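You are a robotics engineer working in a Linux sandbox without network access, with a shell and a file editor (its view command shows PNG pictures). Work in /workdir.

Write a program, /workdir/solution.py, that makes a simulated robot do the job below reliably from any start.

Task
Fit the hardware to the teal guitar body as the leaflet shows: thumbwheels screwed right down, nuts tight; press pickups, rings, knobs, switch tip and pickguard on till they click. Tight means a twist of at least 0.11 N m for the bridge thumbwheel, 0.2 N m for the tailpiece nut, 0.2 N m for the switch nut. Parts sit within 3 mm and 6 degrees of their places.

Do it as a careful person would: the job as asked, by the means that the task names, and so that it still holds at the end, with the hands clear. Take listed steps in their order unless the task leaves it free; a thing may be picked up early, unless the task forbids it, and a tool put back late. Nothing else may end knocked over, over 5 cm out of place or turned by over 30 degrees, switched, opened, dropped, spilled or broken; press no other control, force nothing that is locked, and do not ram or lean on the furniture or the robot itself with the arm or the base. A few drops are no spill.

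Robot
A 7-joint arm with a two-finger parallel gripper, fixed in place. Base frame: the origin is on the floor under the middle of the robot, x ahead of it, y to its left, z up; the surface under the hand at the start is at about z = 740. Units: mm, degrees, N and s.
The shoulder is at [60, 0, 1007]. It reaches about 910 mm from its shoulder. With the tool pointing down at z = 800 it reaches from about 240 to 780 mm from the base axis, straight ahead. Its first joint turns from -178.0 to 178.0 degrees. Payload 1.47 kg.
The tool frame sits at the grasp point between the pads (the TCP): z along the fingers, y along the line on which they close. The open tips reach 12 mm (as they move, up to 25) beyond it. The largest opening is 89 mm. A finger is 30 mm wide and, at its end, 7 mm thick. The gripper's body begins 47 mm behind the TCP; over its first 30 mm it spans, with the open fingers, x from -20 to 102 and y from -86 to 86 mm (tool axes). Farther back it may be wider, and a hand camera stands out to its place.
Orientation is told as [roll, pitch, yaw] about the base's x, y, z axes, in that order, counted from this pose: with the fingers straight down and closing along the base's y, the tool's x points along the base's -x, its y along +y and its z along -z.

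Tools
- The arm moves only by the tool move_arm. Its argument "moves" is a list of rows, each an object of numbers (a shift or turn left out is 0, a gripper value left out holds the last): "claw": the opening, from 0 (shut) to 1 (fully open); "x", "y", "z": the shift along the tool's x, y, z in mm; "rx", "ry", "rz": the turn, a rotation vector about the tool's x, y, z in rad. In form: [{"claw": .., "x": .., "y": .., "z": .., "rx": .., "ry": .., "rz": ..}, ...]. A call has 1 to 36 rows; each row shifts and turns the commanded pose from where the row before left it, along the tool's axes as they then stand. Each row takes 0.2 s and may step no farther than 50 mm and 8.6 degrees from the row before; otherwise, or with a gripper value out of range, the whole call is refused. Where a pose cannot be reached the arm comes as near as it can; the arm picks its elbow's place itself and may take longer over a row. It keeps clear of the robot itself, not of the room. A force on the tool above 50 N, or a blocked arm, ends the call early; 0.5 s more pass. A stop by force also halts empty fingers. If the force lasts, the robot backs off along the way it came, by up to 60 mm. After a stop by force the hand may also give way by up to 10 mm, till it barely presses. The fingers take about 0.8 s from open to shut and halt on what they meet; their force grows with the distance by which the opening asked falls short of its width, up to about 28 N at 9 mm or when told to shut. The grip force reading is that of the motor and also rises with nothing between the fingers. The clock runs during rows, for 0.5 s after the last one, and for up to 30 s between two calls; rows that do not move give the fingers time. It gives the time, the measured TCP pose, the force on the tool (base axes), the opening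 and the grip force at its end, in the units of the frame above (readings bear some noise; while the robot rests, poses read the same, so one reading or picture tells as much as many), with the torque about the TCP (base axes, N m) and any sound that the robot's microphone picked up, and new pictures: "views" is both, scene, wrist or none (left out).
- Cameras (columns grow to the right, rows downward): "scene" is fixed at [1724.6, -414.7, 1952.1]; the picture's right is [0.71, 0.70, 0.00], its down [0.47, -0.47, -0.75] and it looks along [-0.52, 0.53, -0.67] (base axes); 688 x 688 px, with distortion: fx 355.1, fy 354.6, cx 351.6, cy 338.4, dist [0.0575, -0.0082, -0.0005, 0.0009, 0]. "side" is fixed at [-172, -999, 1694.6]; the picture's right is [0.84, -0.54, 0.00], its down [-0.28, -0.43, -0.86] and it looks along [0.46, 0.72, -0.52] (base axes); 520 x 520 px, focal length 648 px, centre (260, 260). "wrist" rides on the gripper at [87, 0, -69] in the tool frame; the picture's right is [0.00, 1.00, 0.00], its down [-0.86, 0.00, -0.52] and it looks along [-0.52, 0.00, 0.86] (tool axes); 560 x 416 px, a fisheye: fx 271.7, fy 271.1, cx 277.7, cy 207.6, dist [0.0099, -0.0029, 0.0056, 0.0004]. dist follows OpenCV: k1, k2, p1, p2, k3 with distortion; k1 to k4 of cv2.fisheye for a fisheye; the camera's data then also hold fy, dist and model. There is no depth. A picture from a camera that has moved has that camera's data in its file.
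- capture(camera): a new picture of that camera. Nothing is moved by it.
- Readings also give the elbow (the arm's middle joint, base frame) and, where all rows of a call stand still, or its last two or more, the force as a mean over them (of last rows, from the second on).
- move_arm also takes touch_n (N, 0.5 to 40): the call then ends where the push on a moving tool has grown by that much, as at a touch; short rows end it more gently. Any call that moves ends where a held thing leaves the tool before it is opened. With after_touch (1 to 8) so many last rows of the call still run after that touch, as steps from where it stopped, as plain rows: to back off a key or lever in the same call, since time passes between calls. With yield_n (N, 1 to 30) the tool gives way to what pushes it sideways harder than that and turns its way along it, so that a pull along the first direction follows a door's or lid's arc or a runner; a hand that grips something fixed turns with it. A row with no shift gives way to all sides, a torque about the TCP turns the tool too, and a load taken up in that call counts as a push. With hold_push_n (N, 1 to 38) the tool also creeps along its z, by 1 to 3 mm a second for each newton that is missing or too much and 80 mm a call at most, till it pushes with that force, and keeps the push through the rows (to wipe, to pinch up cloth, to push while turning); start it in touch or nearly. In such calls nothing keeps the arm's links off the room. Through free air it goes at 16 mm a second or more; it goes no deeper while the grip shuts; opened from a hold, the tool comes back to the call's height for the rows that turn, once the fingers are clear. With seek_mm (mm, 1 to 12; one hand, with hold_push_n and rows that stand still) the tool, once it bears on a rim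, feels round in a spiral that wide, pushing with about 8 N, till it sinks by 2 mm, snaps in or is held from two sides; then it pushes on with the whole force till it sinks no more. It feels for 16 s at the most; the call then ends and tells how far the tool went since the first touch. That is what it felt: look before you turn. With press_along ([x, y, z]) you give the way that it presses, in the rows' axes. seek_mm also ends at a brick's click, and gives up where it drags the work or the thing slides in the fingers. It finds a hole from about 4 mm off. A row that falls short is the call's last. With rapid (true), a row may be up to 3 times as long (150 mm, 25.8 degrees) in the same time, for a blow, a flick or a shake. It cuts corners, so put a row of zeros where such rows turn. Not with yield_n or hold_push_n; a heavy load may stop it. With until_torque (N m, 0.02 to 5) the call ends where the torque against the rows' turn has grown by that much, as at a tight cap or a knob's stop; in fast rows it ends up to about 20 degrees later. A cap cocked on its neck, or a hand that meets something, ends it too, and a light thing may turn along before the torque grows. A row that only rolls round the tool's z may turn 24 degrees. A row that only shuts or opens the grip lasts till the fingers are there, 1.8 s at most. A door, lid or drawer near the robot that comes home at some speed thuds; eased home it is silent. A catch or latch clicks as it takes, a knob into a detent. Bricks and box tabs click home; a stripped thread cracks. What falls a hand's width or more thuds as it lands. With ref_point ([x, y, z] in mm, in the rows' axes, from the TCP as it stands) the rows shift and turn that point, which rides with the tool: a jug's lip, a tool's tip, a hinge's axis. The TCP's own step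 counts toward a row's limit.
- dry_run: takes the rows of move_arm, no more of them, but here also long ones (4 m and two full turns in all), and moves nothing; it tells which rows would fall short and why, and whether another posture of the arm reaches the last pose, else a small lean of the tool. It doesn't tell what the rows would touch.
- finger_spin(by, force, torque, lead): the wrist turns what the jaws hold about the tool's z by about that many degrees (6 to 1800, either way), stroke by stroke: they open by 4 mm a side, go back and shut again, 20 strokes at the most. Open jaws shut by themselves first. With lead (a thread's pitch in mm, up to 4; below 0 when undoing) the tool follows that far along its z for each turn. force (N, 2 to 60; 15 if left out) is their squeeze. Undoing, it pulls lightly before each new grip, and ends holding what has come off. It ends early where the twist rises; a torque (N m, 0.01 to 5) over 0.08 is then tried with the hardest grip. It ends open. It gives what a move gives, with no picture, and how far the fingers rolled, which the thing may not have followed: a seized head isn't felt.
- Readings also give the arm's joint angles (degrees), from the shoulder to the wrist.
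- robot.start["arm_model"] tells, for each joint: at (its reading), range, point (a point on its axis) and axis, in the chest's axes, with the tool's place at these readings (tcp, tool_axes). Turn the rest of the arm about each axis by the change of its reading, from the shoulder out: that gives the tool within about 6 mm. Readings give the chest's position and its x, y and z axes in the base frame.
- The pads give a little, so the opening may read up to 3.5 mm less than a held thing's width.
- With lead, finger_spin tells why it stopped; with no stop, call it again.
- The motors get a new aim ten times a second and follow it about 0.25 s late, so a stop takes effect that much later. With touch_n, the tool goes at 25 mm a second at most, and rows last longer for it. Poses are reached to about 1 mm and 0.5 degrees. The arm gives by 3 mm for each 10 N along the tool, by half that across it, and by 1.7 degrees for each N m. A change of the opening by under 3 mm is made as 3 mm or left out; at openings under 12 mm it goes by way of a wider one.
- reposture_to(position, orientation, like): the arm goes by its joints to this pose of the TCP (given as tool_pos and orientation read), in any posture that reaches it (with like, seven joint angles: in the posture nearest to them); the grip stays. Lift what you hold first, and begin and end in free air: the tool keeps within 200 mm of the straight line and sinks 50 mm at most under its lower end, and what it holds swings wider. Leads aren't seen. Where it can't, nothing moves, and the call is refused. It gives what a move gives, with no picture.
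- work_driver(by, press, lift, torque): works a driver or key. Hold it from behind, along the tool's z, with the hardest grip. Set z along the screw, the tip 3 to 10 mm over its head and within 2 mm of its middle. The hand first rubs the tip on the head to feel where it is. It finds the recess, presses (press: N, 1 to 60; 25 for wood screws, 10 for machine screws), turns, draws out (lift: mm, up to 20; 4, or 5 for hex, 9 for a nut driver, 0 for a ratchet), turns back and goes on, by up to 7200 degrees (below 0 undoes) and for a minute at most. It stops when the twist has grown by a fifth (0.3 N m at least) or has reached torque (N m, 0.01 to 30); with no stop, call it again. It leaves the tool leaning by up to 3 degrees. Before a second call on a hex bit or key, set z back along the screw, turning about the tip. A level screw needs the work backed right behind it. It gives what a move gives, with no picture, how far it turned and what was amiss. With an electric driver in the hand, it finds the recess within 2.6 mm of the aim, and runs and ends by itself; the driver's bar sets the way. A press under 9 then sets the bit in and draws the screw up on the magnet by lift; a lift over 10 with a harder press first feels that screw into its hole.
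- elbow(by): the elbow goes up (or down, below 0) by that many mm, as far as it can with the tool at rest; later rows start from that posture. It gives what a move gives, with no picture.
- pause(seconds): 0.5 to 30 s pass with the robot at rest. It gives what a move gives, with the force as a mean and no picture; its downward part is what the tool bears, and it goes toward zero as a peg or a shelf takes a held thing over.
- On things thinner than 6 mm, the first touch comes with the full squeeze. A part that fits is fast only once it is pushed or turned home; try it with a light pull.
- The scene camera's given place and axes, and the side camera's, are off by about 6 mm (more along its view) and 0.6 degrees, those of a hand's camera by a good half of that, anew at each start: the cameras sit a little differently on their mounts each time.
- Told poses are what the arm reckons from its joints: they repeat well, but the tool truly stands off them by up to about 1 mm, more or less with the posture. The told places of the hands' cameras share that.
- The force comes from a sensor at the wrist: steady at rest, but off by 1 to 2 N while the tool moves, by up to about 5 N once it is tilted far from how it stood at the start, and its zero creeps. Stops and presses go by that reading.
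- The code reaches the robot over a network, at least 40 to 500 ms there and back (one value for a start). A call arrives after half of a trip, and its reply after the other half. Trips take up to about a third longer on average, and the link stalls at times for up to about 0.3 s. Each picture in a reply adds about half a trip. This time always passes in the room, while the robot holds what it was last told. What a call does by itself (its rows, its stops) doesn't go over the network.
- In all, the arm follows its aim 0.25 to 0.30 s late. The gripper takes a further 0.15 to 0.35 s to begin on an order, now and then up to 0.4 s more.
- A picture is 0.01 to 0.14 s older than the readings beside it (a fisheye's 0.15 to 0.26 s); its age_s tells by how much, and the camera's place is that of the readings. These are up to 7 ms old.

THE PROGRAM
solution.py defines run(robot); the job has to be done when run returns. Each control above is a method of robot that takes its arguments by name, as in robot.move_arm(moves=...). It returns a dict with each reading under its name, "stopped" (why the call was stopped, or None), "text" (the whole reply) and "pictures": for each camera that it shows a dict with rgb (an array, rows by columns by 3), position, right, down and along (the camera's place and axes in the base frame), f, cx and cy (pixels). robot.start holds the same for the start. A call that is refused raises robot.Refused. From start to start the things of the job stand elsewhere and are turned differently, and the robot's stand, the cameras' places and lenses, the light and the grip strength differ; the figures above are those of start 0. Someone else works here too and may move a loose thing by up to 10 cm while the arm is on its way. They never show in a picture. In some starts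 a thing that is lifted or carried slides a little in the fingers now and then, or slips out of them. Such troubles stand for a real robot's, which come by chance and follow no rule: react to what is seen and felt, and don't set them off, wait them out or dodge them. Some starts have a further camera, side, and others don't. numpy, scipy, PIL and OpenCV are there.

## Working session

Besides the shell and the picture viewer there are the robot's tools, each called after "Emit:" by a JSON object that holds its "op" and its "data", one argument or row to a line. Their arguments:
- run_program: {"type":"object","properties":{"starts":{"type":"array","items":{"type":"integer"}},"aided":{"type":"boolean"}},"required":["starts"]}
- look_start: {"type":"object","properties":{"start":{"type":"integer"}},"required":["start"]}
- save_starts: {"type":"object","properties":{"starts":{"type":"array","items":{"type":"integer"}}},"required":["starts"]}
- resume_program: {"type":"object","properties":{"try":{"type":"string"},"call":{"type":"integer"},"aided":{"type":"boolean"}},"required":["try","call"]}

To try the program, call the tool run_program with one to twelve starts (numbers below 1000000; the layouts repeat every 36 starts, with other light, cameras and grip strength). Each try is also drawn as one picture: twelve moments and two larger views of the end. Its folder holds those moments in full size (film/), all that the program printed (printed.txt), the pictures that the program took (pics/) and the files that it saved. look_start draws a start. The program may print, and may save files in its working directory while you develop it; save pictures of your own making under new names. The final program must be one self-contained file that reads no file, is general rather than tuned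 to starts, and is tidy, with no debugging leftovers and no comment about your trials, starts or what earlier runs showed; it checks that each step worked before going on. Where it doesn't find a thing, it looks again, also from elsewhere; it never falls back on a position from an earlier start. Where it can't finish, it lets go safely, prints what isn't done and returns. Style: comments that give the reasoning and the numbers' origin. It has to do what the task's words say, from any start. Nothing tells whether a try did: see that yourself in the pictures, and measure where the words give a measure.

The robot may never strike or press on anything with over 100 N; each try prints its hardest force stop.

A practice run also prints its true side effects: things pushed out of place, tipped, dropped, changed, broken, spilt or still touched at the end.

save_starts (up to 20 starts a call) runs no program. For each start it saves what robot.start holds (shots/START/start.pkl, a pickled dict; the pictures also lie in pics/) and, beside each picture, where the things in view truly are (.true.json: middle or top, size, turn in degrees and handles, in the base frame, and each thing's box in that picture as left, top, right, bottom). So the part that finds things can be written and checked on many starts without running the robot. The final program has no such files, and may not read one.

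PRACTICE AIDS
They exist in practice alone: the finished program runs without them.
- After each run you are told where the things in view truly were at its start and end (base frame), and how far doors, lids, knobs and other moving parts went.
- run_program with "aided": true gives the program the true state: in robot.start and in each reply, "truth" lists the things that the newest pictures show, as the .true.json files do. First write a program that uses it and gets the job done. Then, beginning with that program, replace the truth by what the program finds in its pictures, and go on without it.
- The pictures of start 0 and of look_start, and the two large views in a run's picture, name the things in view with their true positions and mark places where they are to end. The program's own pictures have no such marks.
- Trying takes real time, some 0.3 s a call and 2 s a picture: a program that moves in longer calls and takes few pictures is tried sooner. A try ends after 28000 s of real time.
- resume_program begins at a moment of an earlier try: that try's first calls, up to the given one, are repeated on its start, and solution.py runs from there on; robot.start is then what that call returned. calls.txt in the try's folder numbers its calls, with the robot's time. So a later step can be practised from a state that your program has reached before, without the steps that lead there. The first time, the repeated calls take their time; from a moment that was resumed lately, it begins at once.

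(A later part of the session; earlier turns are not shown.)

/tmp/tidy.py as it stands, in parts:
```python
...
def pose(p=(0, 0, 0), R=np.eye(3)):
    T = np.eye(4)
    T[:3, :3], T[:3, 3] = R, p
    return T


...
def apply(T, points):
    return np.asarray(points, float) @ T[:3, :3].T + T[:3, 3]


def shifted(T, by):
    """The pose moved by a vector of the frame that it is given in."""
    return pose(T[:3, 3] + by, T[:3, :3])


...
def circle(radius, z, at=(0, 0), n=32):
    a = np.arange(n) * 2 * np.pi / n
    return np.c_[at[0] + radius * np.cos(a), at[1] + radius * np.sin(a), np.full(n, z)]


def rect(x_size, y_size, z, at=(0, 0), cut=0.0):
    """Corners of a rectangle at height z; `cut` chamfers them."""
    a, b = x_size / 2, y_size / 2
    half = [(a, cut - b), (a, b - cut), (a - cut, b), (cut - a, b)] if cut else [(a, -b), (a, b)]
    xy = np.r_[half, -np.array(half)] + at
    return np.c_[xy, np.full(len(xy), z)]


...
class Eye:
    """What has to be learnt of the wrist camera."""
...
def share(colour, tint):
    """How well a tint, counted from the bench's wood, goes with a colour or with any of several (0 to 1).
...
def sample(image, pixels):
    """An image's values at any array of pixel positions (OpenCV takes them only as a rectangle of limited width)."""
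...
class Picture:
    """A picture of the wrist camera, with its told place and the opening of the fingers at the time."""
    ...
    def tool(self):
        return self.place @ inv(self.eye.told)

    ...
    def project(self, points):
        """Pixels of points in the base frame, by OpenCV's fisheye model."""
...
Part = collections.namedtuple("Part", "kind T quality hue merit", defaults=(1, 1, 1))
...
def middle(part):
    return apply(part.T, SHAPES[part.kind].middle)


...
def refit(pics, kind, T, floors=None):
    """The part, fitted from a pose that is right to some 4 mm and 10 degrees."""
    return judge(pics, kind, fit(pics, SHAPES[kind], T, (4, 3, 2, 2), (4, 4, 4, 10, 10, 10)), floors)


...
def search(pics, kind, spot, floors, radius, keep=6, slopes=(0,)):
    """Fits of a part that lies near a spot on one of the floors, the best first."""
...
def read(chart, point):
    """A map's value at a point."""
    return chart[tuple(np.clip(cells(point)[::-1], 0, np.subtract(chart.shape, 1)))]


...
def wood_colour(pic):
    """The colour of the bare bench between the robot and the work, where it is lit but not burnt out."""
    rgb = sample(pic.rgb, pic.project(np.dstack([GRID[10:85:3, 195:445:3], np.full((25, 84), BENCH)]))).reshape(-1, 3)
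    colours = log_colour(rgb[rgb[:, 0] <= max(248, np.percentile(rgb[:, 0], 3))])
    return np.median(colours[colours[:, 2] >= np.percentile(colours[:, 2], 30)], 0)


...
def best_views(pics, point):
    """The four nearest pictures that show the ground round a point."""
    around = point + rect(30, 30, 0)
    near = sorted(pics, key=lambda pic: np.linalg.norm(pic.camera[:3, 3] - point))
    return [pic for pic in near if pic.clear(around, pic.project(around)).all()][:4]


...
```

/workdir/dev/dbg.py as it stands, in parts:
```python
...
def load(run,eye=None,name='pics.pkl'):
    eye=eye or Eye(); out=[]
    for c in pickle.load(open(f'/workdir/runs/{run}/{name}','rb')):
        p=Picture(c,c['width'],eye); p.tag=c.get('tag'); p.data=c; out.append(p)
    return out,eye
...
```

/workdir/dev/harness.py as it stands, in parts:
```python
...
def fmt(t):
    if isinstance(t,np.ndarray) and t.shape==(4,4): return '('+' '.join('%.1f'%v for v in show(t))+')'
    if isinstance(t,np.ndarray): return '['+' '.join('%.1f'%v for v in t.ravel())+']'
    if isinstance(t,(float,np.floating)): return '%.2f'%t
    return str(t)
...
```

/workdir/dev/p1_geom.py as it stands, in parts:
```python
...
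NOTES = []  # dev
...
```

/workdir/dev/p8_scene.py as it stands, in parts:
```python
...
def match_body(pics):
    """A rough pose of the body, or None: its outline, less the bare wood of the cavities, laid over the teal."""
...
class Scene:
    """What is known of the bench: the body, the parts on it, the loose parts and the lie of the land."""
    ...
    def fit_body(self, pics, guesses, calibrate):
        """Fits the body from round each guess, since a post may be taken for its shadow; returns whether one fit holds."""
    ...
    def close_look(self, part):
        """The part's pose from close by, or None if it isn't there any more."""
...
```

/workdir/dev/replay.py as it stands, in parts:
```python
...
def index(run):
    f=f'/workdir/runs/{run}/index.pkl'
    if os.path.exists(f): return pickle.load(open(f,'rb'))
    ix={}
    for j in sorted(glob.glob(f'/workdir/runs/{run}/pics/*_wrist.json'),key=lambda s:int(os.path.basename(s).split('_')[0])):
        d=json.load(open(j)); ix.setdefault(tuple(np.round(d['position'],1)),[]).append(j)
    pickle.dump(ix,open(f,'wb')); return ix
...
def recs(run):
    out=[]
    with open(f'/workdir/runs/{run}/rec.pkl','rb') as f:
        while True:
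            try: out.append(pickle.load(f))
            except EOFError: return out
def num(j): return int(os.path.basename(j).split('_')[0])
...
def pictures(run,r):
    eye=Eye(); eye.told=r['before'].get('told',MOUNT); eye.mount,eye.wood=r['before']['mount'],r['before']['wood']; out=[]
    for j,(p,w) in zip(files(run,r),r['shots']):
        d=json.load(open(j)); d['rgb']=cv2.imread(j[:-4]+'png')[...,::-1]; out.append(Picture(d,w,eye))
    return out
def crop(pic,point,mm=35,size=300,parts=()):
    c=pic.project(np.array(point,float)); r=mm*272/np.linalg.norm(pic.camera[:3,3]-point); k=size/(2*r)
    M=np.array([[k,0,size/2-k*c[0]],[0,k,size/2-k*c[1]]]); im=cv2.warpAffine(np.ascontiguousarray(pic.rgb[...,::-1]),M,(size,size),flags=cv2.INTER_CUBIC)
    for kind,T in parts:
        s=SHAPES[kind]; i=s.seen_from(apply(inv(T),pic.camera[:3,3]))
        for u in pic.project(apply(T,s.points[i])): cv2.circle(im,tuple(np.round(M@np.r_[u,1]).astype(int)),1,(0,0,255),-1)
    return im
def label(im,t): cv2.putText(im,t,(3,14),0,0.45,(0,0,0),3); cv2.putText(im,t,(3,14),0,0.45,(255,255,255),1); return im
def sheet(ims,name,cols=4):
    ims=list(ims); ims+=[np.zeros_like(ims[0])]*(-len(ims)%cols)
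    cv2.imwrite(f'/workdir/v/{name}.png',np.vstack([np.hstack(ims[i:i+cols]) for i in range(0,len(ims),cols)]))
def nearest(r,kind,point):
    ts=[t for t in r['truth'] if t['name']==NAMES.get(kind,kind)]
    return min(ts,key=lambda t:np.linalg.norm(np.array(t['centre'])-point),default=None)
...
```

```bash
cd /workdir; ls runs/032_start2028 | head; ls runs/032_start2028/pics | wc -l; tail -75 runs/032_start2028/calls.txt | cut -c1-170; cat dev/mock.py
```

```text
calls.txt
film
film.png
pics
printed.txt
solution.py
434
927 2302.4 s capture
928 2305.0 s reposture_to
929 2306.6 s move_arm
930 2307.0 s capture
931 2309.7 s move_arm
932 2310.1 s capture
933 2312.8 s move_arm
934 2313.2 s capture
935 2315.3 s reposture_to
936 2316.8 s move_arm
937 2317.2 s capture
938 2319.9 s move_arm
939 2320.3 s capture
940 2323.0 s move_arm
941 2323.4 s capture
942 2325.9 s reposture_to
943 2327.4 s move_arm
944 2327.8 s capture
945 2330.5 s move_arm
946 2331.0 s capture
947 2333.7 s move_arm
948 2334.1 s capture
949 2336.1 s reposture_to
950 2337.6 s move_arm
951 2338.0 s capture
952 2340.8 s move_arm
953 2341.2 s capture
954 2344.0 s move_arm
955 2344.4 s capture
956 2346.8 s reposture_to
957 2348.3 s move_arm
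958 2348.7 s capture
959 2351.5 s move_arm
960 2351.9 s capture
961 2354.8 s move_arm
962 2355.2 s capture
963 2357.3 s reposture_to
964 2358.9 s move_arm
965 2359.3 s capture
966 2362.0 s move_arm
967 2362.3 s capture
968 2365.1 s move_arm
969 2365.5 s capture
970 2389.5 s reposture_to
971 2391.1 s move_arm
972 2392.6 s move_arm
973 2393.0 s capture
974 2395.8 s move_arm
975 2396.3 s capture
976 2399.1 s move_arm
977 2399.5 s capture
978 2401.3 s move_arm
979 2403.6 s reposture_to
980 2405.1 s move_arm
981 2405.6 s capture
982 2408.3 s move_arm
983 2408.8 s capture
984 2411.5 s move_arm
985 2411.9 s capture
986 2414.2 s reposture_to
987 2415.8 s move_arm
988 2416.1 s capture
989 2418.9 s move_arm
990 2419.3 s capture
991 2422.0 s move_arm
992 2422.4 s capture
993 2424.8 s reposture_to
994 2426.4 s move_arm
995 2426.8 s capture
996 2429.6 s move_arm
997 2429.9 s capture
998 2432.7 s move_arm
999 2433.1 s capture
1000 2437.1 s reposture_to
1001 2439.7 s move_arm
"kinematic stand-in for the robot"
import pickle, copy
from p5_arm import *
class Refused(Exception): pass
class Mock:
    Refused=Refused
    def __init__(s,n=0):
        s.start=pickle.load(open(f'/workdir/shots/{n}/start.pkl','rb')); s.k=Arm(s); s.k.limits=s.k.limits+(-3,3)
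        s.q=np.array(s.start['joint angles'],float); s.T=s.k.told; s.w=89.; s.t=0; s.low=1e9; s.path=[]
    def reply(s,stopped=None):
        return {'stopped':stopped,'text':'','time_s':s.t,'tool_pos':s.T[:3,3].tolist(),'orientation':Rotation.from_matrix(s.T[:3,:3]@DOWN).as_euler('xyz',degrees=True).tolist(),'force':[0,0,0],'torque':[0,0,0],'grip_width':s.w,'gripper_force':0,'joint angles':s.q.tolist()}
    def move_arm(s,moves,**kw):
        assert 1<=len(moves)<=36
        for m in moves:
            if 'claw' in m: s.w=89*m['claw']
            s.T=s.T@pose([m.get(k,0) for k in 'xyz'],cv2.Rodrigues(np.array([m.get(k,0.) for k in ('rx','ry','rz')],float))[0])
            q=s.k.posture(s.T,s.q); s.t+=.2
            if q is None: raise RuntimeError('row out of reach %s %s'%(s.T[:3,3],s.q))
            s.q=q; s.path.append(s.T)
        s.t+=.8; return s.reply()
    def reposture_to(s,position,orientation,like):
        T=pose(position,Rotation.from_euler('xyz',orientation,degrees=True).as_matrix()@DOWN); q=s.k.posture(T,np.array(like))
        if q is None: raise Refused('no')
        s.path+=[s.k.forward(x)[0] for x in np.linspace(s.q,q,12)]
        s.t+=1+np.abs(q-s.q).max()/45; s.q=q; s.T=T; return s.reply()
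    def capture(s,camera):
        c=dict(s.start['pictures']['wrist']); C=s.T@MOUNT
        c.update(position=C[:3,3],right=C[:3,0],down=C[:3,1],along=C[:3,2]); return {'pictures':{'wrist':c}}
```

View /workdir/runs/032_start2028/film.png

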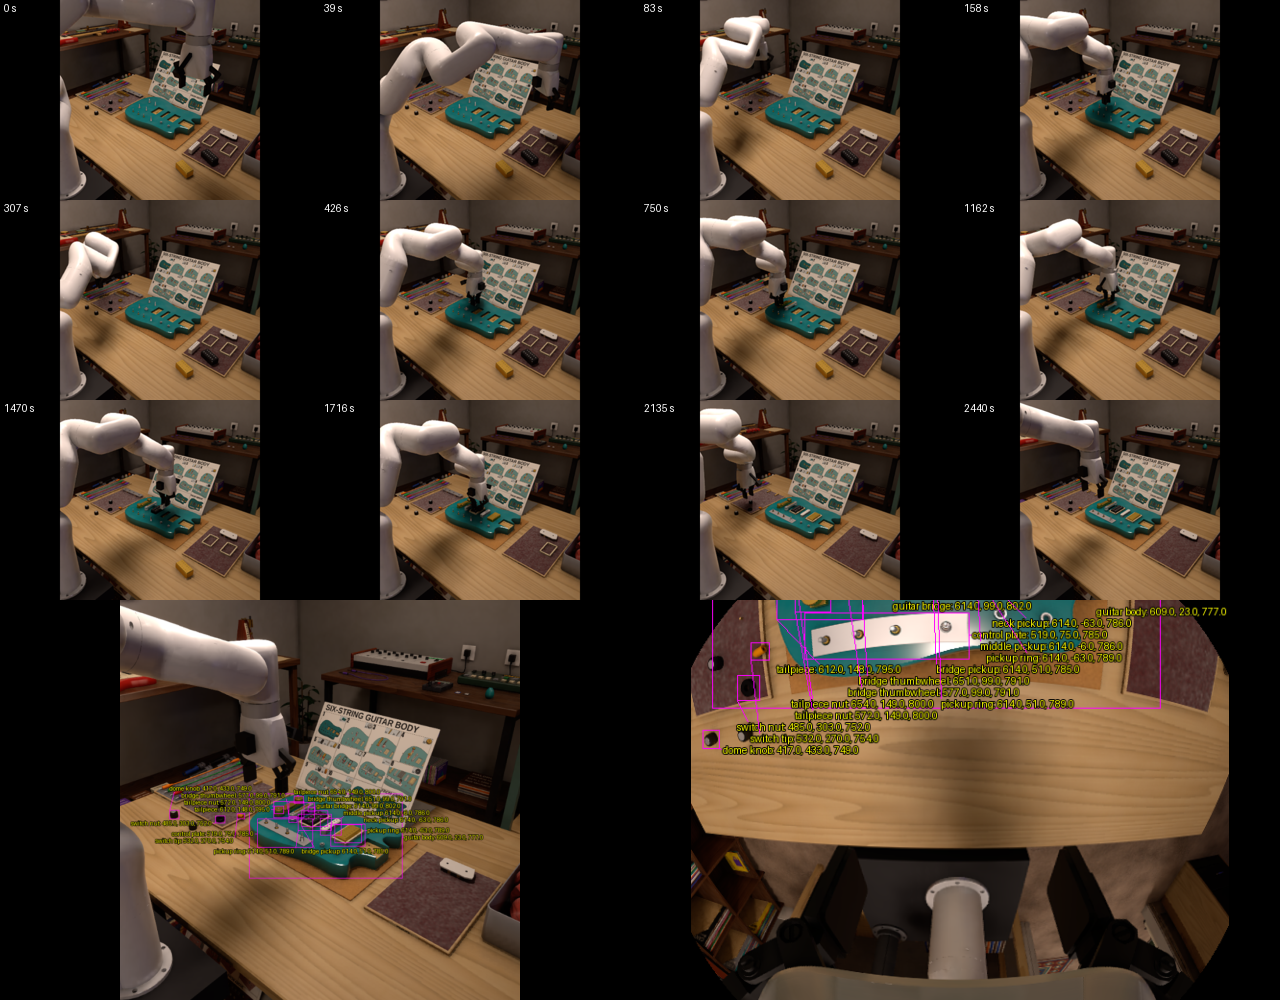

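```bash
cd /workdir; ls runs/032_start2028/pics | head -12; ls runs/032_start2028/pics | tail -5; cat runs/032_start2028/pics/001_wrist.json; grep -c capture runs/032_start2028/calls.txt; python - <<'E'
import json,glob,os
fs=sorted(glob.glob('/workdir/runs/032_start2028/pics/*_wrist.json'))
caps=[l.split() for l in open('/workdir/runs/032_start2028/calls.txt') if 'capture' in l]
print(len(fs),len(caps))
for f in fs:
    n=int(os.path.basename(f)[:3]); d=json.load(open(f))
    if n>=118 or n<26: print(n,caps[n-1][0] if n else '',[round(v) for v in d['position']],end=' | ')
E
```

```text
000_scene.json
000_scene.png
000_side.json
000_side.png
000_wrist.json
000_wrist.png
001_wrist.json
001_wrist.png
005_wrist.json
005_wrist.png
007_wrist.json
007_wrist.png
995_wrist.png
997_wrist.json
997_wrist.png
999_wrist.json
999_wrist.png
{"position": [337.2, -283.2, 1162.5], "right": [-0.0005, 1.0, 0.0006], "down": [0.8564, 0.0002, 0.5164], "along": [0.5164, 0.0008, -0.8564], "f": 271.7, "cx": 277.7, "cy": 207.6, "fy": 271.1, "dist": [0.0099, -0.0029, 0.0056, 0.0004], "model": "fisheye", "age_s": 0.227}214
215 214
0  [337, -283, 1162] | 1 1 [337, -283, 1162] | 5 10 [521, -15, 978] | 7 15 [642, -3, 978] | 10 22 [630, 119, 979] | 12 27 [508, 107, 978] | 16 36 [444, -219, 1029] | 19 43 [497, -359, 1029] | 21 48 [349, -335, 1030] | 25 57 [556, -350, 1029] | 129 795 [567, 387, 920] | 131 800 [608, 532, 920] | 134 807 [463, 495, 920] | 141 823 [529, 423, 887] | 164 879 [308, 75, 919] | 166 883 [439, 0, 919] | 168 888 [309, -75, 919] | 175 904 [353, 85, 862] | 187 934 [652, 185, 913] | Traceback (most recent call last):
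  File "<stdin>", line 7, in <module>
IndexError: list index out of range
```

```bash
cd /workdir; python - <<'E'
import json,glob,os
fs=sorted(glob.glob('/workdir/runs/032_start2028/pics/*_wrist.json'),key=lambda f:int(os.path.basename(f).split('_')[0]))
for f in fs:
    n=int(os.path.basename(f).split('_')[0]); d=json.load(open(f))
    if n>=740 or n<70: print(n,[round(v) for v in d['position']],end=' | ')
E
head -30 runs/032_start2028/calls.txt
```

```text
0 [337, -283, 1162] | 1 [337, -283, 1162] | 5 [521, -15, 978] | 7 [642, -3, 978] | 10 [630, 119, 979] | 12 [508, 107, 978] | 16 [444, -219, 1029] | 19 [497, -359, 1029] | 21 [349, -335, 1030] | 25 [556, -350, 1029] | 27 [706, -345, 1030] | 30 [627, -217, 1030] | 34 [381, 98, 1030] | 36 [516, 32, 1029] | 39 [392, -52, 1030] | 43 [536, -51, 1030] | 45 [662, 30, 1029] | 48 [528, 99, 1030] | 52 [347, 380, 1030] | 54 [492, 416, 1030] | 57 [451, 272, 1030] | 61 [633, 270, 1029] | 64 [704, 402, 1030] | 66 [554, 398, 1029] | 740 [606, 388, 906] | 742 [752, 382, 943] | 744 [678, 256, 906] | 750 [719, 255, 848] | 762 [522, -28, 890] | 774 [489, -6, 950] | 776 [606, 89, 950] | 778 [465, 142, 950] | 782 [407, 338, 919] | 784 [556, 353, 919] | 786 [493, 215, 918] | 790 [394, -294, 1030] | 792 [543, -299, 1030] | 794 [472, -167, 1030] | 797 [621, -167, 1029] | 799 [710, -289, 1029] | 801 [560, -305, 1030] | 804 [432, -51, 1030] | 806 [556, 32, 1029] | 808 [422, 98, 1029] | 811 [528, 98, 1029] | 813 [662, 30, 1030] | 815 [535, -51, 1029] | 818 [480, 220, 1029] | 820 [540, 358, 1030] | 822 [391, 340, 1030] | 825 [556, 352, 1029] | 827 [706, 348, 1029] | 829 [628, 219, 1030] | 834 [495, 218, 918] | 836 [557, 355, 919] | 838 [407, 340, 918] | 842 [536, 136, 972] | 844 [675, 77, 971] | 846 [556, -14, 972] | 849 [306, -374, 1029] | 851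 [450, -417, 1029] | 853 [415, -271, 1029] | 856 [633, -267, 1029] | 858 [704, -400, 1030] | 860 [554, -394, 1029] | 863 [353, -52, 1030] | 865 [476, 33, 1029] | 867 [341, 98, 1029] | 870 [528, 100, 1029] | 872 [662, 30, 1029] | 874 [535, -50, 1029] | 877 [420, 325, 1029] | 879 [444, 473, 1030] | 881 [304, 420, 1030] | 884 [519, 420, 1020] | 886 [668, 433, 1038] | 888 [607, 297, 1021] | 893 [494, 218, 918] | 895 [556, 354, 919] | 897 [407, 340, 918] | 901 [536, 136, 972] | 903 [674, 76, 972] | 905 [555, -14, 972] | 908 [579, -13, 972] | 910 [698, 77, 973] | 912 [560, 136, 972] | 915 [604, 126, 932] | 917 [741, 63, 931] | 919 [619, -24, 932] | 922 [349, -334, 1029] | 924 [497, -359, 1030] | 926 [444, -218, 1030] | 929 [627, -217, 1030] | 931 [706, -345, 1030] | 933 [556, -350, 1030] | 936 [392, -52, 1029] | 938 [517, 33, 1029] | 940 [381, 98, 1029] | 943 [528, 99, 1029] | 945 [661, 31, 1029] | 947 [536, -51, 1030] | 950 [451, 271, 1030] | 952 [492, 417, 1030] | 954 [347, 381, 1030] | 957 [553, 397, 1030] | 959 [704, 402, 1030] | 961 [633, 270, 1030] | 966 [494, 217, 919] | 968 [557, 354, 919] | 970 [408, 340, 919] | 974 [536, 135, 972] | 976 [675, 77, 972] | 978 [555, -13, 972] | 981 [579, -15, 973] | 983 [700, 75, 973] | 985 [562, 135, 972] | 988 [473, -167, 1029] | 990 [544, -299, 1029] | 992 [394, -295, 1029] | 995 [560, -305, 1030] | 997 [709, -289, 1030] | 999 [621, -168, 1030] | 1002 [422, 99, 1029] | 1004 [556, 32, 1029] | 1006 [432, -52, 1029] | 1009 [536, -51, 1029] | 1011 [661, 31, 1029] | 1013 [528, 99, 1029] | 1016 [390, 341, 1030] | 1018 [539, 359, 1029] | 1020 [480, 220, 1030] | 1023 [628, 220, 1030] | 1025 [706, 347, 1030] | 1027 [556, 352, 1030] | 1032 [408, 340, 919] | 1034 [556, 355, 918] | 1036 [494, 218, 919] | 1040 [555, -14, 972] | 1042 [675, 78, 972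] | 1044 [537, 136, 972] | 1047 [562, 135, 973] | 1049 [700, 74, 973] | 1051 [580, -15, 972] | 1054 [551, -38, 973] | 1056 [675, 46, 974] | 1058 [539, 111, 974] | 1 0.3 s capture
2 3.7 s reposture_to
3 5.3 s move_arm
4 5.7 s capture
5 8.1 s move_arm
6 8.5 s capture
7 10.8 s move_arm
8 11.1 s capture
9 13.5 s move_arm
10 13.9 s capture
11 22.5 s reposture_to
12 24.9 s move_arm
13 25.3 s capture
14 28.1 s move_arm
15 28.5 s capture
16 31.2 s move_arm
17 31.6 s capture
18 33.9 s reposture_to
19 35.5 s move_arm
20 35.9 s capture
21 38.6 s move_arm
22 39.0 s capture
23 41.7 s move_arm
24 42.2 s capture
25 44.9 s reposture_to
26 46.4 s move_arm
27 46.8 s capture
28 49.5 s move_arm
29 49.9 s capture
30 52.6 s move_arm
```

```bash
cd /workdir/dev; cat > raw.py <<'E'
"offline access to the pictures of a plain (unlogged) run"
from replay import *
import p8_scene
def rawpic(run,n,eye,width=88.8):
    d=json.load(open(f'/workdir/runs/{run}/pics/{n:03d}_wrist.json')); d['rgb']=cv2.imread(f'/workdir/runs/{run}/pics/{n:03d}_wrist.png')[...,::-1]
    return Picture(d,width,eye)
def numbers(run): return sorted(num(j) for j in glob.glob(f'/workdir/runs/{run}/pics/*_wrist.json'))
class FakeArm:
    def __init__(s,eye): s.eye=eye; s.bumps=[]; s.p=[]
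    def orbit(s,*a): out,s.p=s.p[:3],s.p[3:]; return out
def scene_at_start(run):
    eye=Eye(); ns=numbers(run); first=rawpic(run,1,eye); eye.wood=wood_colour(first)
    pics=[rawpic(run,n,eye) for n in ns[2:6]]; sc=Scene(FakeArm(eye))
    sc.fit_body(pics,[match_body([rawpic(run,1,eye)]),match_body(pics)],True); return sc
E
cat > /tmp/a.py <<'E'
from raw import *
run='032_start2028'; sc=scene_at_start(run); eye=sc.arm.eye; print(eye.wood,fmt(sc.B))
NOTES.append(lambda *a:print(*map(fmt,a)))
ims=[]
for ns in ((782,784,786),(834,836,838),(893,895,897)):
    pics=[rawpic(run,n,eye,40) for n in ns]; sc.arm.p=list(pics)
    r=sc.close_look(Part('switch nut',pose((485,303,748))))
    print(r and fmt(r.T))
    for v in pics:
        p=np.array((485,303,756.)); px=v.project(p+circle(9,0,n=16)); t=sample(v.tint,px); print('  tint',np.median(t,0),'rgb',np.median(sample(v.rgb,px),0),'share %.2f'%share('plain',t).mean())
        ims.append(crop(v,p-4*Z,40))
sheet(ims[:6],'a',3)
E
python - < /tmp/a.py
```

```text
[ 0.23 -0.37  4.88] (614.5 26.4 784.0 0.2 0.2 -0.1)
close switch nut (485.8 303.2 748.0 2.2 1.1 -155.6) 0.41 1.00 known 0.41 0.99
None
  tint [-0.11  0.35 -2.43] rgb [7.5 6.5 6.5] share 1.00
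  tint [-0.1   0.28 -3.21] rgb [2. 1. 1.] share 1.00
  tint [-0.06  0.36 -2.89] rgb [4. 3. 3.] share 1.00
close switch nut (486.0 303.5 747.9 5.8 2.6 -102.9) 0.37 1.00 known 0.37 1.00
None
  tint [-0.06  0.35 -2.91] rgb [4.5 3.  3. ] share 1.00
  tint [-0.12  0.33 -3.23] rgb [2. 1. 1.] share 1.00
  tint [-0.13  0.34 -2.63] rgb [5.  4.5 4.5] share 1.00
close switch nut (485.1 303.2 748.1 0.2 3.8 0.1) 0.40 1.00 known 0.40 1.00
None
  tint [-0.07  0.34 -2.85] rgb [5.  3.5 3. ] share 1.00
  tint [-0.1   0.33 -3.07] rgb [3.5 3.  2. ] share 1.00
  tint [-0.1   0.37 -2.67] rgb [5.5 3.5 4. ] share 1.00
```

View /workdir/v/a.png

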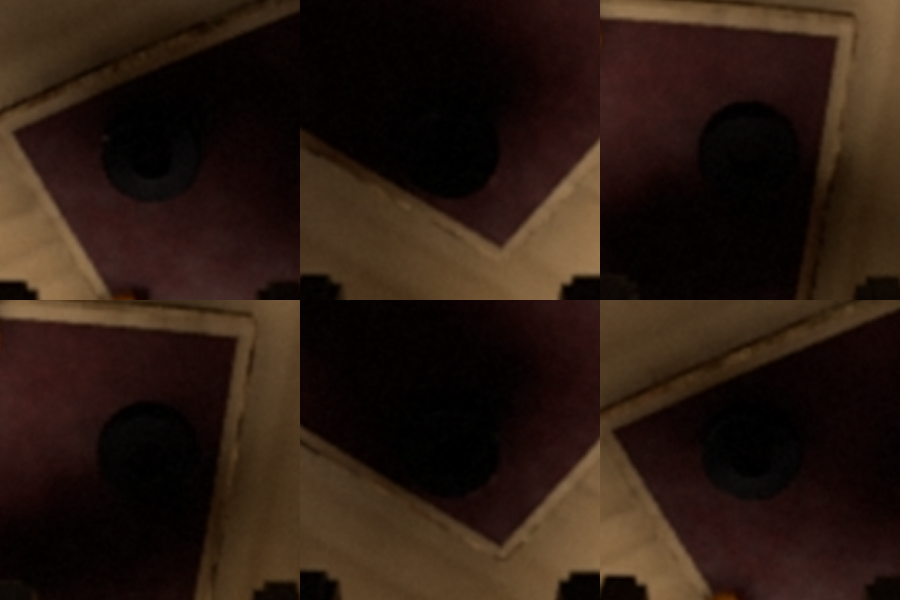

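```bash
cd /workdir/dev; cat > /tmp/a.py <<'E'
from resurvey import *
rows=[]
for d in sorted(glob.glob('/workdir/runs/02[5-9]_*')+glob.glob('/workdir/runs/03[01]_*')):
    run=d.split('/')[-1]
    if not os.path.exists(d+'/rec.pkl'): continue
    for r in recs(run):
        if r['what']!='close': continue
        if r['result'] is not None and r['result'][2]>=0.5: continue
        part=Part(*r['part']); kind=part.kind
        try: pics=pictures(run,r)
        except Exception as e: continue
        known = max((refit(pics, kind, shifted(part.T, by)) for by in (0 * Z, *rect(7, 7, 0))), key=lambda p: p.quality)
        tr=nearest(r,kind,middle(known)); dist=tr and np.linalg.norm(tr['centre']-middle(known))
        print(run[:3],run[9:],r['n'],kind,'prior q%.2f h%.2f'%(part.quality,part.hue),'known q%.2f h%.2f'%(known.quality,known.hue),'moved %.1f'%np.linalg.norm(middle(known)-middle(part)),'ACC' if r['result'] else 'rej','TRUE' if tr and dist<4 else '-',flush=True)
E
python - < /tmp/a.py
cat > /tmp/b.py <<'E'
from raw import *
run='032_start2028'; sc=scene_at_start(run); eye=sc.arm.eye
ns=numbers(run)
for first in (16,790,849,922,988):
    k=ns.index(first); pics=[rawpic(run,n,eye) for n in ns[k:k+18]]
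    p=np.array((485,303,752.)); f=search(best_views(pics,p),'switch nut',p,(740,744,748),8,3)[0]; print(first,fmt(f.T),f.quality,f.hue)
E
python - < /tmp/b.py
```

```text
029 554 76 tailpiece prior q0.63 h0.85 known q0.17 h0.16 moved 6.0 rej -
030 1001 243 bridge prior q0.67 h0.66 known q0.15 h0.02 moved 4.9 rej -
030 1001 452 tailpiece nut prior q0.74 h0.67 known q0.27 h0.03 moved 5.2 rej -
030 1006 121 thumbwheel prior q0.77 h0.92 known q0.14 h0.00 moved 5.7 rej -
030 1006 860 ring prior q0.52 h0.84 known q0.21 h0.00 moved 5.4 rej -
030 1007 196 bridge prior q0.49 h0.92 known q0.38 h0.53 moved 2.1 rej -
030 1007 205 bridge prior q0.49 h0.59 known q0.32 h0.08 moved 5.2 rej -
030 1007 214 bridge prior q0.45 h0.98 known q0.25 h0.73 moved 4.4 rej -
030 1007 223 bridge prior q0.45 h0.66 known q0.34 h0.11 moved 4.5 rej -
030 1007 274 bridge prior q0.49 h0.73 known q0.35 h0.40 moved 2.1 rej -
030 1007 284 bridge prior q0.48 h0.90 known q0.37 h0.67 moved 6.3 ACC -
030 1007 294 ring prior q0.46 h0.53 known q0.37 h0.45 moved 0.5 rej -
030 1007 304 bridge prior q0.43 h0.88 known q0.38 h0.64 moved 5.9 rej -
030 1007 569 bridge pickup prior q0.48 h0.42 known q0.28 h0.50 moved 0.5 rej -
030 1007 576 bridge pickup prior q0.43 h0.42 known q0.31 h0.32 moved 4.9 rej -
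030 1007 628 bridge pickup prior q0.47 h0.53 known q0.39 h0.49 moved 5.2 rej -
030 1007 722 bridge pickup prior q0.45 h0.57 known q0.33 h0.44 moved 5.2 rej -
030 1007 732 bridge pickup prior q0.45 h0.55 known q0.41 h0.47 moved 1.3 rej -
030 1032 75 thumbwheel prior q0.76 h0.91 known q0.09 h0.00 moved 6.0 rej -
030 1034 359 tailpiece nut prior q0.45 h1.00 known q0.17 h0.23 moved 5.2 rej -
030 1034 408 tailpiece nut prior q0.42 h0.50 known q0.30 h0.35 moved 5.8 rej -
030 1034 457 tailpiece nut prior q0.42 h0.95 known q0.31 h0.34 moved 5.7 rej -
030 1035 178 thumbwheel prior q0.66 h0.78 known q0.38 h0.37 moved 1.1 rej -
030 1035 229 thumbwheel prior q0.50 h0.79 known q0.31 h0.63 moved 0.9 ACC -
030 1035 253 thumbwheel prior q0.42 h0.71 known q0.37 h0.74 moved 0.3 rej -
030 1035 304 thumbwheel prior q0.51 h0.96 known q0.29 h0.35 moved 2.1 rej -
030 1035 355 thumbwheel prior q0.65 h0.86 known q0.36 h0.66 moved 0.7 rej -
030 1036 693 switch nut prior q0.82 h0.88 known q0.43 h0.99 moved 0.4 ACC TRUE
030 1038 866 switch nut prior q0.65 h0.92 known q0.49 h0.98 moved 2.3 ACC TRUE
030 1039 75 thumbwheel prior q0.75 h0.92 known q0.17 h0.00 moved 5.6 rej -
030 1040 399 middle pickup prior q0.52 h1.00 known q0.49 h0.98 moved 1.0 ACC TRUE
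031 1011 172 tailpiece prior q0.58 h0.80 known q0.25 h0.52 moved 6.0 ACC -
031 1011 204 tailpiece prior q0.43 h0.66 known q0.25 h0.78 moved 0.5 ACC -
031 1012 213 bridge prior q0.80 h0.73 known q0.08 h0.00 moved 1.4 rej -
031 1016 157 tailpiece prior q0.63 h0.69 known q0.47 h0.84 moved 0.8 ACC TRUE
031 1016 999 switch tip prior q0.62 h0.95 known q0.12 h0.17 moved 5.6 ACC -
031 1017 793 switch nut prior q0.74 h0.92 known q0.48 h0.93 moved 0.5 ACC TRUE
031 1019 75 thumbwheel prior q0.81 h0.92 known q0.10 h0.00 moved 5.9 rej -
031 1044 171 tailpiece prior q0.64 h0.92 known q0.22 h0.54 moved 4.6 rej -
16 (485.9 303.9 748.6 1.8 -2.8 0.1) 0.7484322622058271 0.91315717
790 (485.8 304.2 747.8 5.1 0.6 1.0) 0.7645084661673277 0.91606253
849 (485.0 304.0 748.3 3.9 -2.2 51.3) 0.7379612342507244 0.91534793
922 (485.5 303.9 748.3 2.1 -0.6 -2.1) 0.7597750604061414 0.9205626
988 (485.8 303.9 747.7 2.6 0.7 2.7) 0.737329405536871 0.9149647
```

```bash
cd /workdir; python - <<'E'
import glob,re,collections
out=collections.defaultdict(list); hand=collections.defaultdict(list); insp=collections.defaultdict(list)
for f in sorted(glob.glob('runs/02[5-9]_*/log.txt')+glob.glob('runs/03[01]_*/log.txt')):
    last=None
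    L=open(f).read().split('\n')
    for i,l in enumerate(L):
        m=re.match(r'#\d+ t\d+ close ([a-z ]+) \(.*?\) ([\d.]+) ([\d.]+)',l)
        if m: last=(m[1],float(m[2]))
        m=re.match(r'#(\d+) t\d+ still \(.*?\) ([\d.]+)',l)
        if m and last: out[last[0]].append((round(float(m[2])/last[1],2),last[1],f[5:8]+f[14:-8],'X' if 'no longer' in L[i+1] else ''))
        m=re.match(r'#(\d+) t\d+ hand ([a-z ]+) \(.*?\) ([\d.]+) \(.*?\) ([\d.]+)',l)
        if m: hand[m[2]].append(max(float(m[3]),float(m[4])))
        m=re.match(r'#(\d+) t\d+ inspect ([a-z ]+) \(.*?\) ([\d.]+) ([\d.]+)',l)
        if m: insp[m[2]].append((float(m[3]),float(m[4])))
for k,v in out.items(): print(k,len(v),sorted(v)[:6])
print()
for k,v in hand.items(): print(k,len(v),sorted(v)[:8])
print()
for k,v in insp.items(): print(k,len(v),sorted(v)[:8])
E
```

```text
tailpiece 45 [(0.25, 0.63, '029554', 'X'), (0.25, 0.64, '0311044', 'X'), (0.41, 0.58, '0311011', 'X'), (1.0, 0.59, '0301038', ''), (1.01, 0.69, '0301033', ''), (1.02, 0.62, '029555', '')]
tailpiece nut 72 [(0.69, 0.77, '029555', ''), (0.71, 0.72, '0311014', ''), (0.77, 0.73, '0311009', ''), (0.78, 0.72, '029553', ''), (0.78, 0.72, '0311011', ''), (0.8, 0.71, '0301038', '')]
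control plate 34 [(0.92, 0.77, '0311051', ''), (0.97, 0.76, '0301033', ''), (0.99, 0.78, '0301001', ''), (1.0, 0.73, '0291015', ''), (1.01, 0.74, '0301039', ''), (1.01, 0.79, '0311044', '')]
thumbwheel 61 [(0.05, 0.76, '0301032', 'X'), (0.09, 0.81, '0311019', 'X'), (0.14, 0.77, '0301006', 'X'), (0.27, 0.75, '0301039', 'X'), (0.74, 0.42, '0301035', ''), (0.76, 0.74, '0311051', '')]
switch nut 37 [(0.48, 0.48, '0311017', ''), (0.56, 0.55, '0301040', ''), (0.6, 0.6, '029666', ''), (0.62, 0.6, '0311011', ''), (0.64, 0.69, '0311014', ''), (0.69, 0.61, '0311051', '')]
pickguard 25 [(1.0, 0.79, '029630', ''), (1.01, 0.77, '0301001', ''), (1.04, 0.72, '029666', ''), (1.05, 0.73, '0301032', ''), (1.05, 0.75, '0301035', ''), (1.05, 0.76, '0301039', '')]
bridge 33 [(0.11, 0.8, '0311012', 'X'), (0.22, 0.67, '0301001', 'X'), (0.85, 0.82, '0311051', ''), (0.9, 0.8, '0301006', ''), (0.91, 0.64, '0311016', ''), (0.91, 0.79, '0311046', '')]
bridge pickup 27 [(0.8, 0.71, '0311051', ''), (0.81, 0.72, '0311014', ''), (0.82, 0.76, '0311046', ''), (0.85, 0.65, '0311012', ''), (0.85, 0.68, '0311044', ''), (0.86, 0.65, '0311054', '')]
middle pickup 47 [(0.15, 0.62, '0311009', 'X'), (0.92, 0.63, '0311054', ''), (0.94, 0.66, '0301005', ''), (0.95, 0.56, '0311016', ''), (0.95, 0.6, '0311017', ''), (0.95, 0.62, '0311009', '')]
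neck pickup 26 [(0.94, 0.71, '0301001', ''), (0.95, 0.65, '0311051', ''), (0.97, 0.68, '0301032', ''), (0.98, 0.59, '0301040', ''), (0.99, 0.67, '0301035', ''), (1.0, 0.64, '0311011', '')]
ring 53 [(0.85, 0.74, '0311051', ''), (0.86, 0.72, '0311017', ''), (0.89, 0.63, '0311051', ''), (0.89, 0.72, '0311011', ''), (0.9, 0.7, '0311012', ''), (0.91, 0.77, '0311019', '')]
knob 69 [(0.59, 0.66, '0311046', ''), (0.6, 0.73, '0311051', ''), (0.6, 0.75, '0311049', ''), (0.63, 0.62, '0311016', ''), (0.65, 0.65, '0301035', ''), (0.66, 0.61, '0301032', '')]
switch tip 60 [(0.78, 0.63, '0301038', ''), (0.84, 0.64, '0301033', ''), (0.86, 0.59, '0301040', ''), (0.86, 0.66, '0311051', ''), (0.88, 0.57, '0311016', ''), (0.89, 0.57, '0311051', '')]

tailpiece 39 [0.49, 0.5, 0.51, 0.59, 0.6, 0.62, 0.63, 0.63]
tailpiece nut 55 [0.49, 0.49, 0.51, 0.54, 0.56, 0.56, 0.57, 0.58]
control plate 32 [0.62, 0.66, 0.68, 0.68, 0.7, 0.71, 0.71, 0.71]
thumbwheel 50 [0.53, 0.54, 0.54, 0.56, 0.56, 0.56, 0.57, 0.57]
switch nut 25 [0.51, 0.52, 0.53, 0.54, 0.55, 0.56, 0.56, 0.57]
pickguard 25 [0.58, 0.59, 0.6, 0.64, 0.64, 0.64, 0.65, 0.68]
bridge 24 [0.57, 0.58, 0.58, 0.58, 0.59, 0.59, 0.59, 0.59]
bridge pickup 22 [0.45, 0.46, 0.46, 0.46, 0.46, 0.47, 0.47, 0.48]
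middle pickup 22 [0.6, 0.61, 0.61, 0.61, 0.61, 0.61, 0.62, 0.63]
neck pickup 22 [0.59, 0.6, 0.62, 0.62, 0.64, 0.64, 0.64, 0.64]
ring 45 [0.59, 0.61, 0.61, 0.61, 0.63, 0.63, 0.63, 0.64]
knob 63 [0.52, 0.52, 0.52, 0.53, 0.53, 0.53, 0.54, 0.54]
switch tip 21 [0.47, 0.51, 0.51, 0.52, 0.52, 0.53, 0.53, 0.53]

tailpiece 33 [(0.45, 0.8), (0.45, 0.83), (0.48, 0.85), (0.5, 0.81), (0.52, 0.87), (0.53, 0.81), (0.53, 0.85), (0.53, 0.85)]
control plate 33 [(0.15, 0.08), (0.71, 0.96), (0.71, 0.96), (0.72, 0.95), (0.72, 0.96), (0.72, 0.96), (0.72, 0.97), (0.72, 0.97)]
bridge 26 [(0.13, 0.32), (0.53, 0.65), (0.58, 0.65), (0.6, 0.67), (0.61, 0.69), (0.62, 0.67), (0.65, 0.56), (0.65, 0.65)]
ring 4 [(0.17, 0.0), (0.27, 0.15), (0.31, 0.02), (0.34, 0.24)]
thumbwheel 1 [(0.17, 0.12)]
bridge pickup 1 [(0.22, 0.96)]
```

View /workdir/runs/032_start2035/film.png

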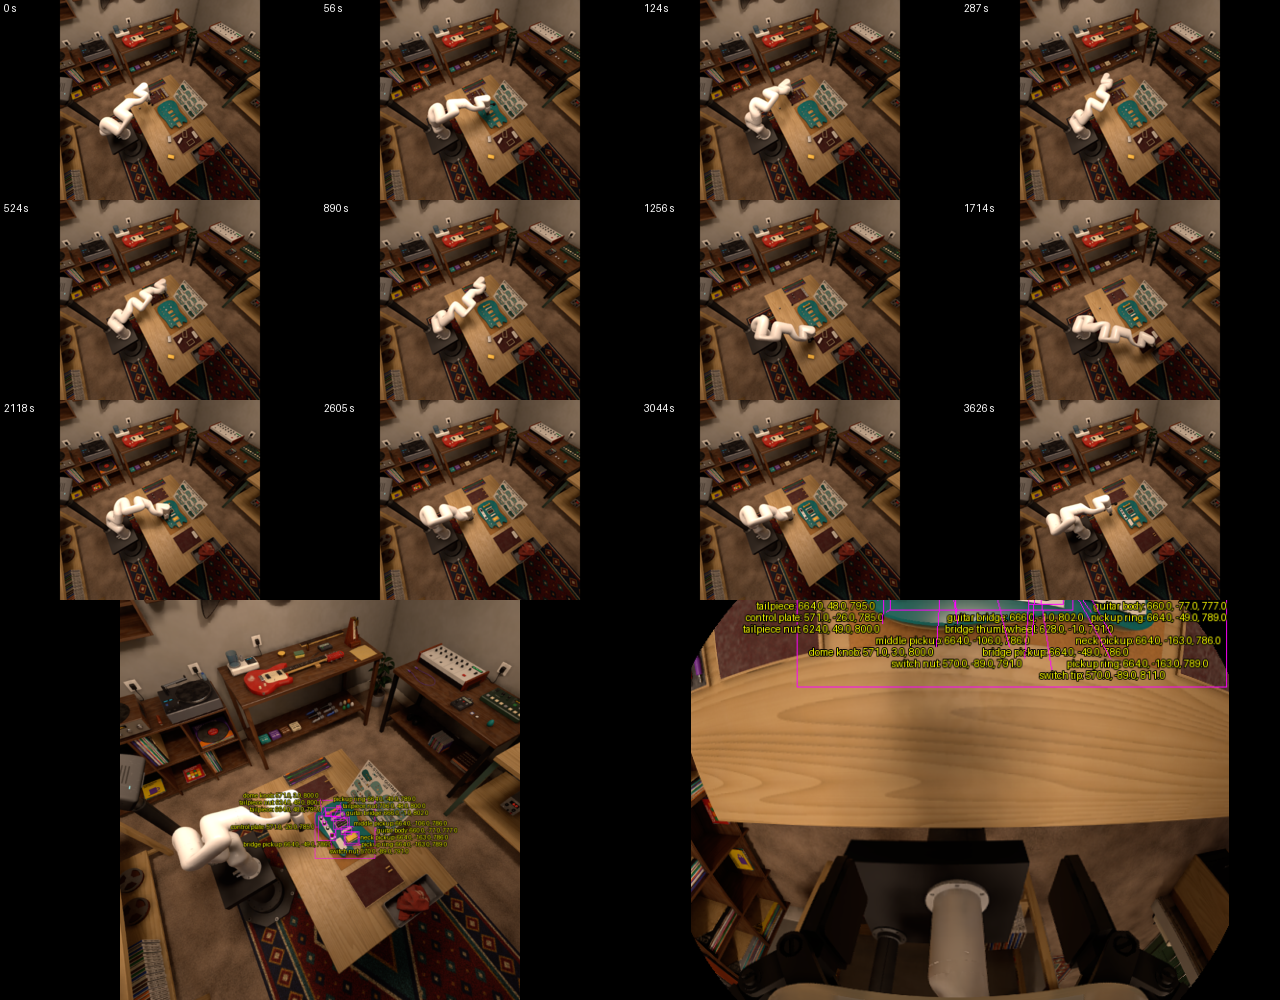

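```bash
cd /workdir; ls runs/032_start2035/film; python - <<'E'
import json,glob,os
fs=sorted(glob.glob('/workdir/runs/032_start2035/pics/*_wrist.json'),key=lambda f:int(os.path.basename(f).split('_')[0]))
for f in fs:
    n=int(os.path.basename(f).split('_')[0]); d=json.load(open(f))
    if n>=1000: print(n,[round(v) for v in d['position']],end=' | ')
E
```

```text
00_0s.png
01_56s.png
02_124s.png
03_287s.png
04_524s.png
05_890s.png
06_1256s.png
07_1714s.png
08_2118s.png
09_2605s.png
10_3044s.png
11_3626s.png
1001 [530, 370, 868] | 1013 [568, 91, 907] | 1022 [565, 119, 889] | 1113 [525, 77, 963] | 1115 [657, 3, 964] | 1117 [527, -73, 963] | 1121 [588, 177, 923] | 1123 [670, 302, 924] | 1125 [520, 311, 923] | 1131 [590, 351, 869] | 1150 [357, 75, 919] | 1152 [487, 0, 918] | 1154 [357, -75, 918] | 1161 [392, 86, 860] | 1180 [335, 176, 919] | 1182 [483, 148, 919] | 1184 [385, 34, 919] | 1190 [342, 56, 860] | 1210 [356, 75, 919] | 1212 [487, 1, 918] | 1214 [357, -75, 920] | 1220 [398, 87, 861] | 1240 [384, -35, 919] | 1242 [481, -149, 919] | 1244 [334, -176, 919] | 1250 [399, -34, 860] | 1269 [357, 76, 919] | 1271 [488, 0, 918] | 1273 [357, -75, 918] | 1279 [401, 86, 860] | 1299 [385, -36, 920] | 1301 [482, -150, 919] | 1303 [334, -178, 919] | 1309 [315, -140, 861] | 1329 [357, 74, 919] | 1331 [487, -1, 920] | 1333 [357, -76, 919] | 1339 [402, 86, 860] | 1358 [334, 177, 919] | 1360 [481, 149, 919] | 1362 [383, 35, 919] | 1368 [339, 57, 860] | 1387 [357, 73, 918] | 1389 [487, -3, 919] | 1391 [357, -77, 919] | 1398 [400, 86, 860] | 1417 [335, 176, 918] | 1419 [483, 148, 918] | 1421 [385, 34, 918] | 1427 [399, 206, 861] | 1446 [357, 73, 918] | 1448 [487, -4, 918] | 1450 [356, -77, 919] | 1456 [400, 84, 861] | 1473 [426, -375, 1030] | 1475 [441, -524, 1030] | 1477 [304, -463,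 1029] | 1480 [519, -461, 1021] | 1482 [666, -482, 1039] | 1484 [612, -344, 1020] | 1488 [364, 8, 1030] | 1490 [475, -93, 1029] | 1492 [331, -138, 1029] | 1495 [521, -142, 1029] | 1497 [661, -87, 1030] | 1499 [543, 6, 1029] | 1502 [307, 332, 1029] | 1504 [454, 365, 1029] | 1506 [410, 221, 1029] | 1509 [627, 220, 1030] | 1511 [706, 347, 1030] | 1513 [556, 351, 1030] | 1516 [525, 92, 963] | 1518 [657, 22, 962] | 1520 [529, -58, 963] | 1525 [567, 136, 890] | 1546 [358, 71, 919] | 1548 [487, -6, 919] | 1550 [356, -80, 919] | 1556 [399, 86, 860] | 1566 [569, 91, 907] | 1587 [335, 175, 919] | 1589 [483, 146, 919] | 1591 [384, 32, 919] | 1597 [400, 205, 860] | 1608 [570, 51, 907] | 1626 [575, 262, 922] | 1628 [722, 234, 923] | 1630 [624, 120, 923] | 1636 [639, 290, 869] | 1647 [570, -2, 915] | 1667 [717, -316, 908] | 1669 [783, -445, 944] | 1671 [638, -444, 908] | 1677 [738, -408, 909] | 1690 [573, -167, 947] | 
```

```bash
cd /workdir/dev; python - <<'E'
import json,glob,os
fs=sorted(glob.glob('/workdir/runs/032_start2035/pics/*_wrist.json'),key=lambda f:int(os.path.basename(f).split('_')[0]))
for f in fs:
    n=int(os.path.basename(f).split('_')[0]); d=json.load(open(f))
    if 930<=n<=1013: print(n,[round(v) for v in d['position']],end=' | ')
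E
cat > /tmp/a.py <<'E'
from raw import *
run='032_start2035'; sc=scene_at_start(run); eye=sc.arm.eye; print(eye.wood,fmt(sc.B))
ims=[]
def ims_of(ns,p,w=32):
    for n in ns: ims.append(label(crop(rawpic(run,n,eye,w),np.array(p,float),24,200),str(n)))
pot=apply(sc.B,(-94,117,18))
ims_of((1013,1022),pot+(0,0,12)); ims_of((1113,1115,1117),pot); ims_of((1121,1123,1125),(593,263,757))
def centre(ns): 
    c=np.mean([rawpic(run,n,eye).tool[:3,3] for n in ns],0); return np.r_[c[:2],750]
ims=ims[:5]; ims_of((1123,),centre((1121,1123,1125))+(0,0,8))
for ns in ((1150,1152,1154),(1180,1182,1184),(1210,1212,1214),(1240,1242,1244),(1269,1271,1273),(1299,1301,1303),(1329,1331,1333),(1358,1360,1362),(1546,1548,1550),(1587,1589,1591)):
    ims_of(ns,centre(ns)); print(ns,centre(ns))
sheet(ims,'a',6)
E
python - < /tmp/a.py
```

```text
950 [362, 133, 919] | 952 [420, 271, 918] | 954 [270, 253, 918] | 960 [316, 139, 861] | 971 [571, 130, 908] | 991 [523, 360, 923] | 993 [673, 360, 923] | 995 [599, 229, 922] | 1001 [530, 370, 868] | 1013 [568, 91, 907] | [ 0.31 -0.47  4.98] (663.9 -73.5 784.0 0.1 0.1 0.3)
(1150, 1152, 1154) [400.36   0.12 750.  ]
(1180, 1182, 1184) [400.71 119.42 750.  ]
(1210, 1212, 1214) [400.11   0.22 750.  ]
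(1240, 1242, 1244) [ 399.98 -120.23  750.  ]
(1269, 1271, 1273) [400.67   0.04 750.  ]
(1299, 1301, 1303) [ 399.89 -120.94  750.  ]
(1329, 1331, 1333) [400.38  -0.65 750.  ]
(1358, 1360, 1362) [399.34 120.22 750.  ]
(1546, 1548, 1550) [400.35  -5.17 750.  ]
(1587, 1589, 1591) [400.72 117.8  750.  ]
```

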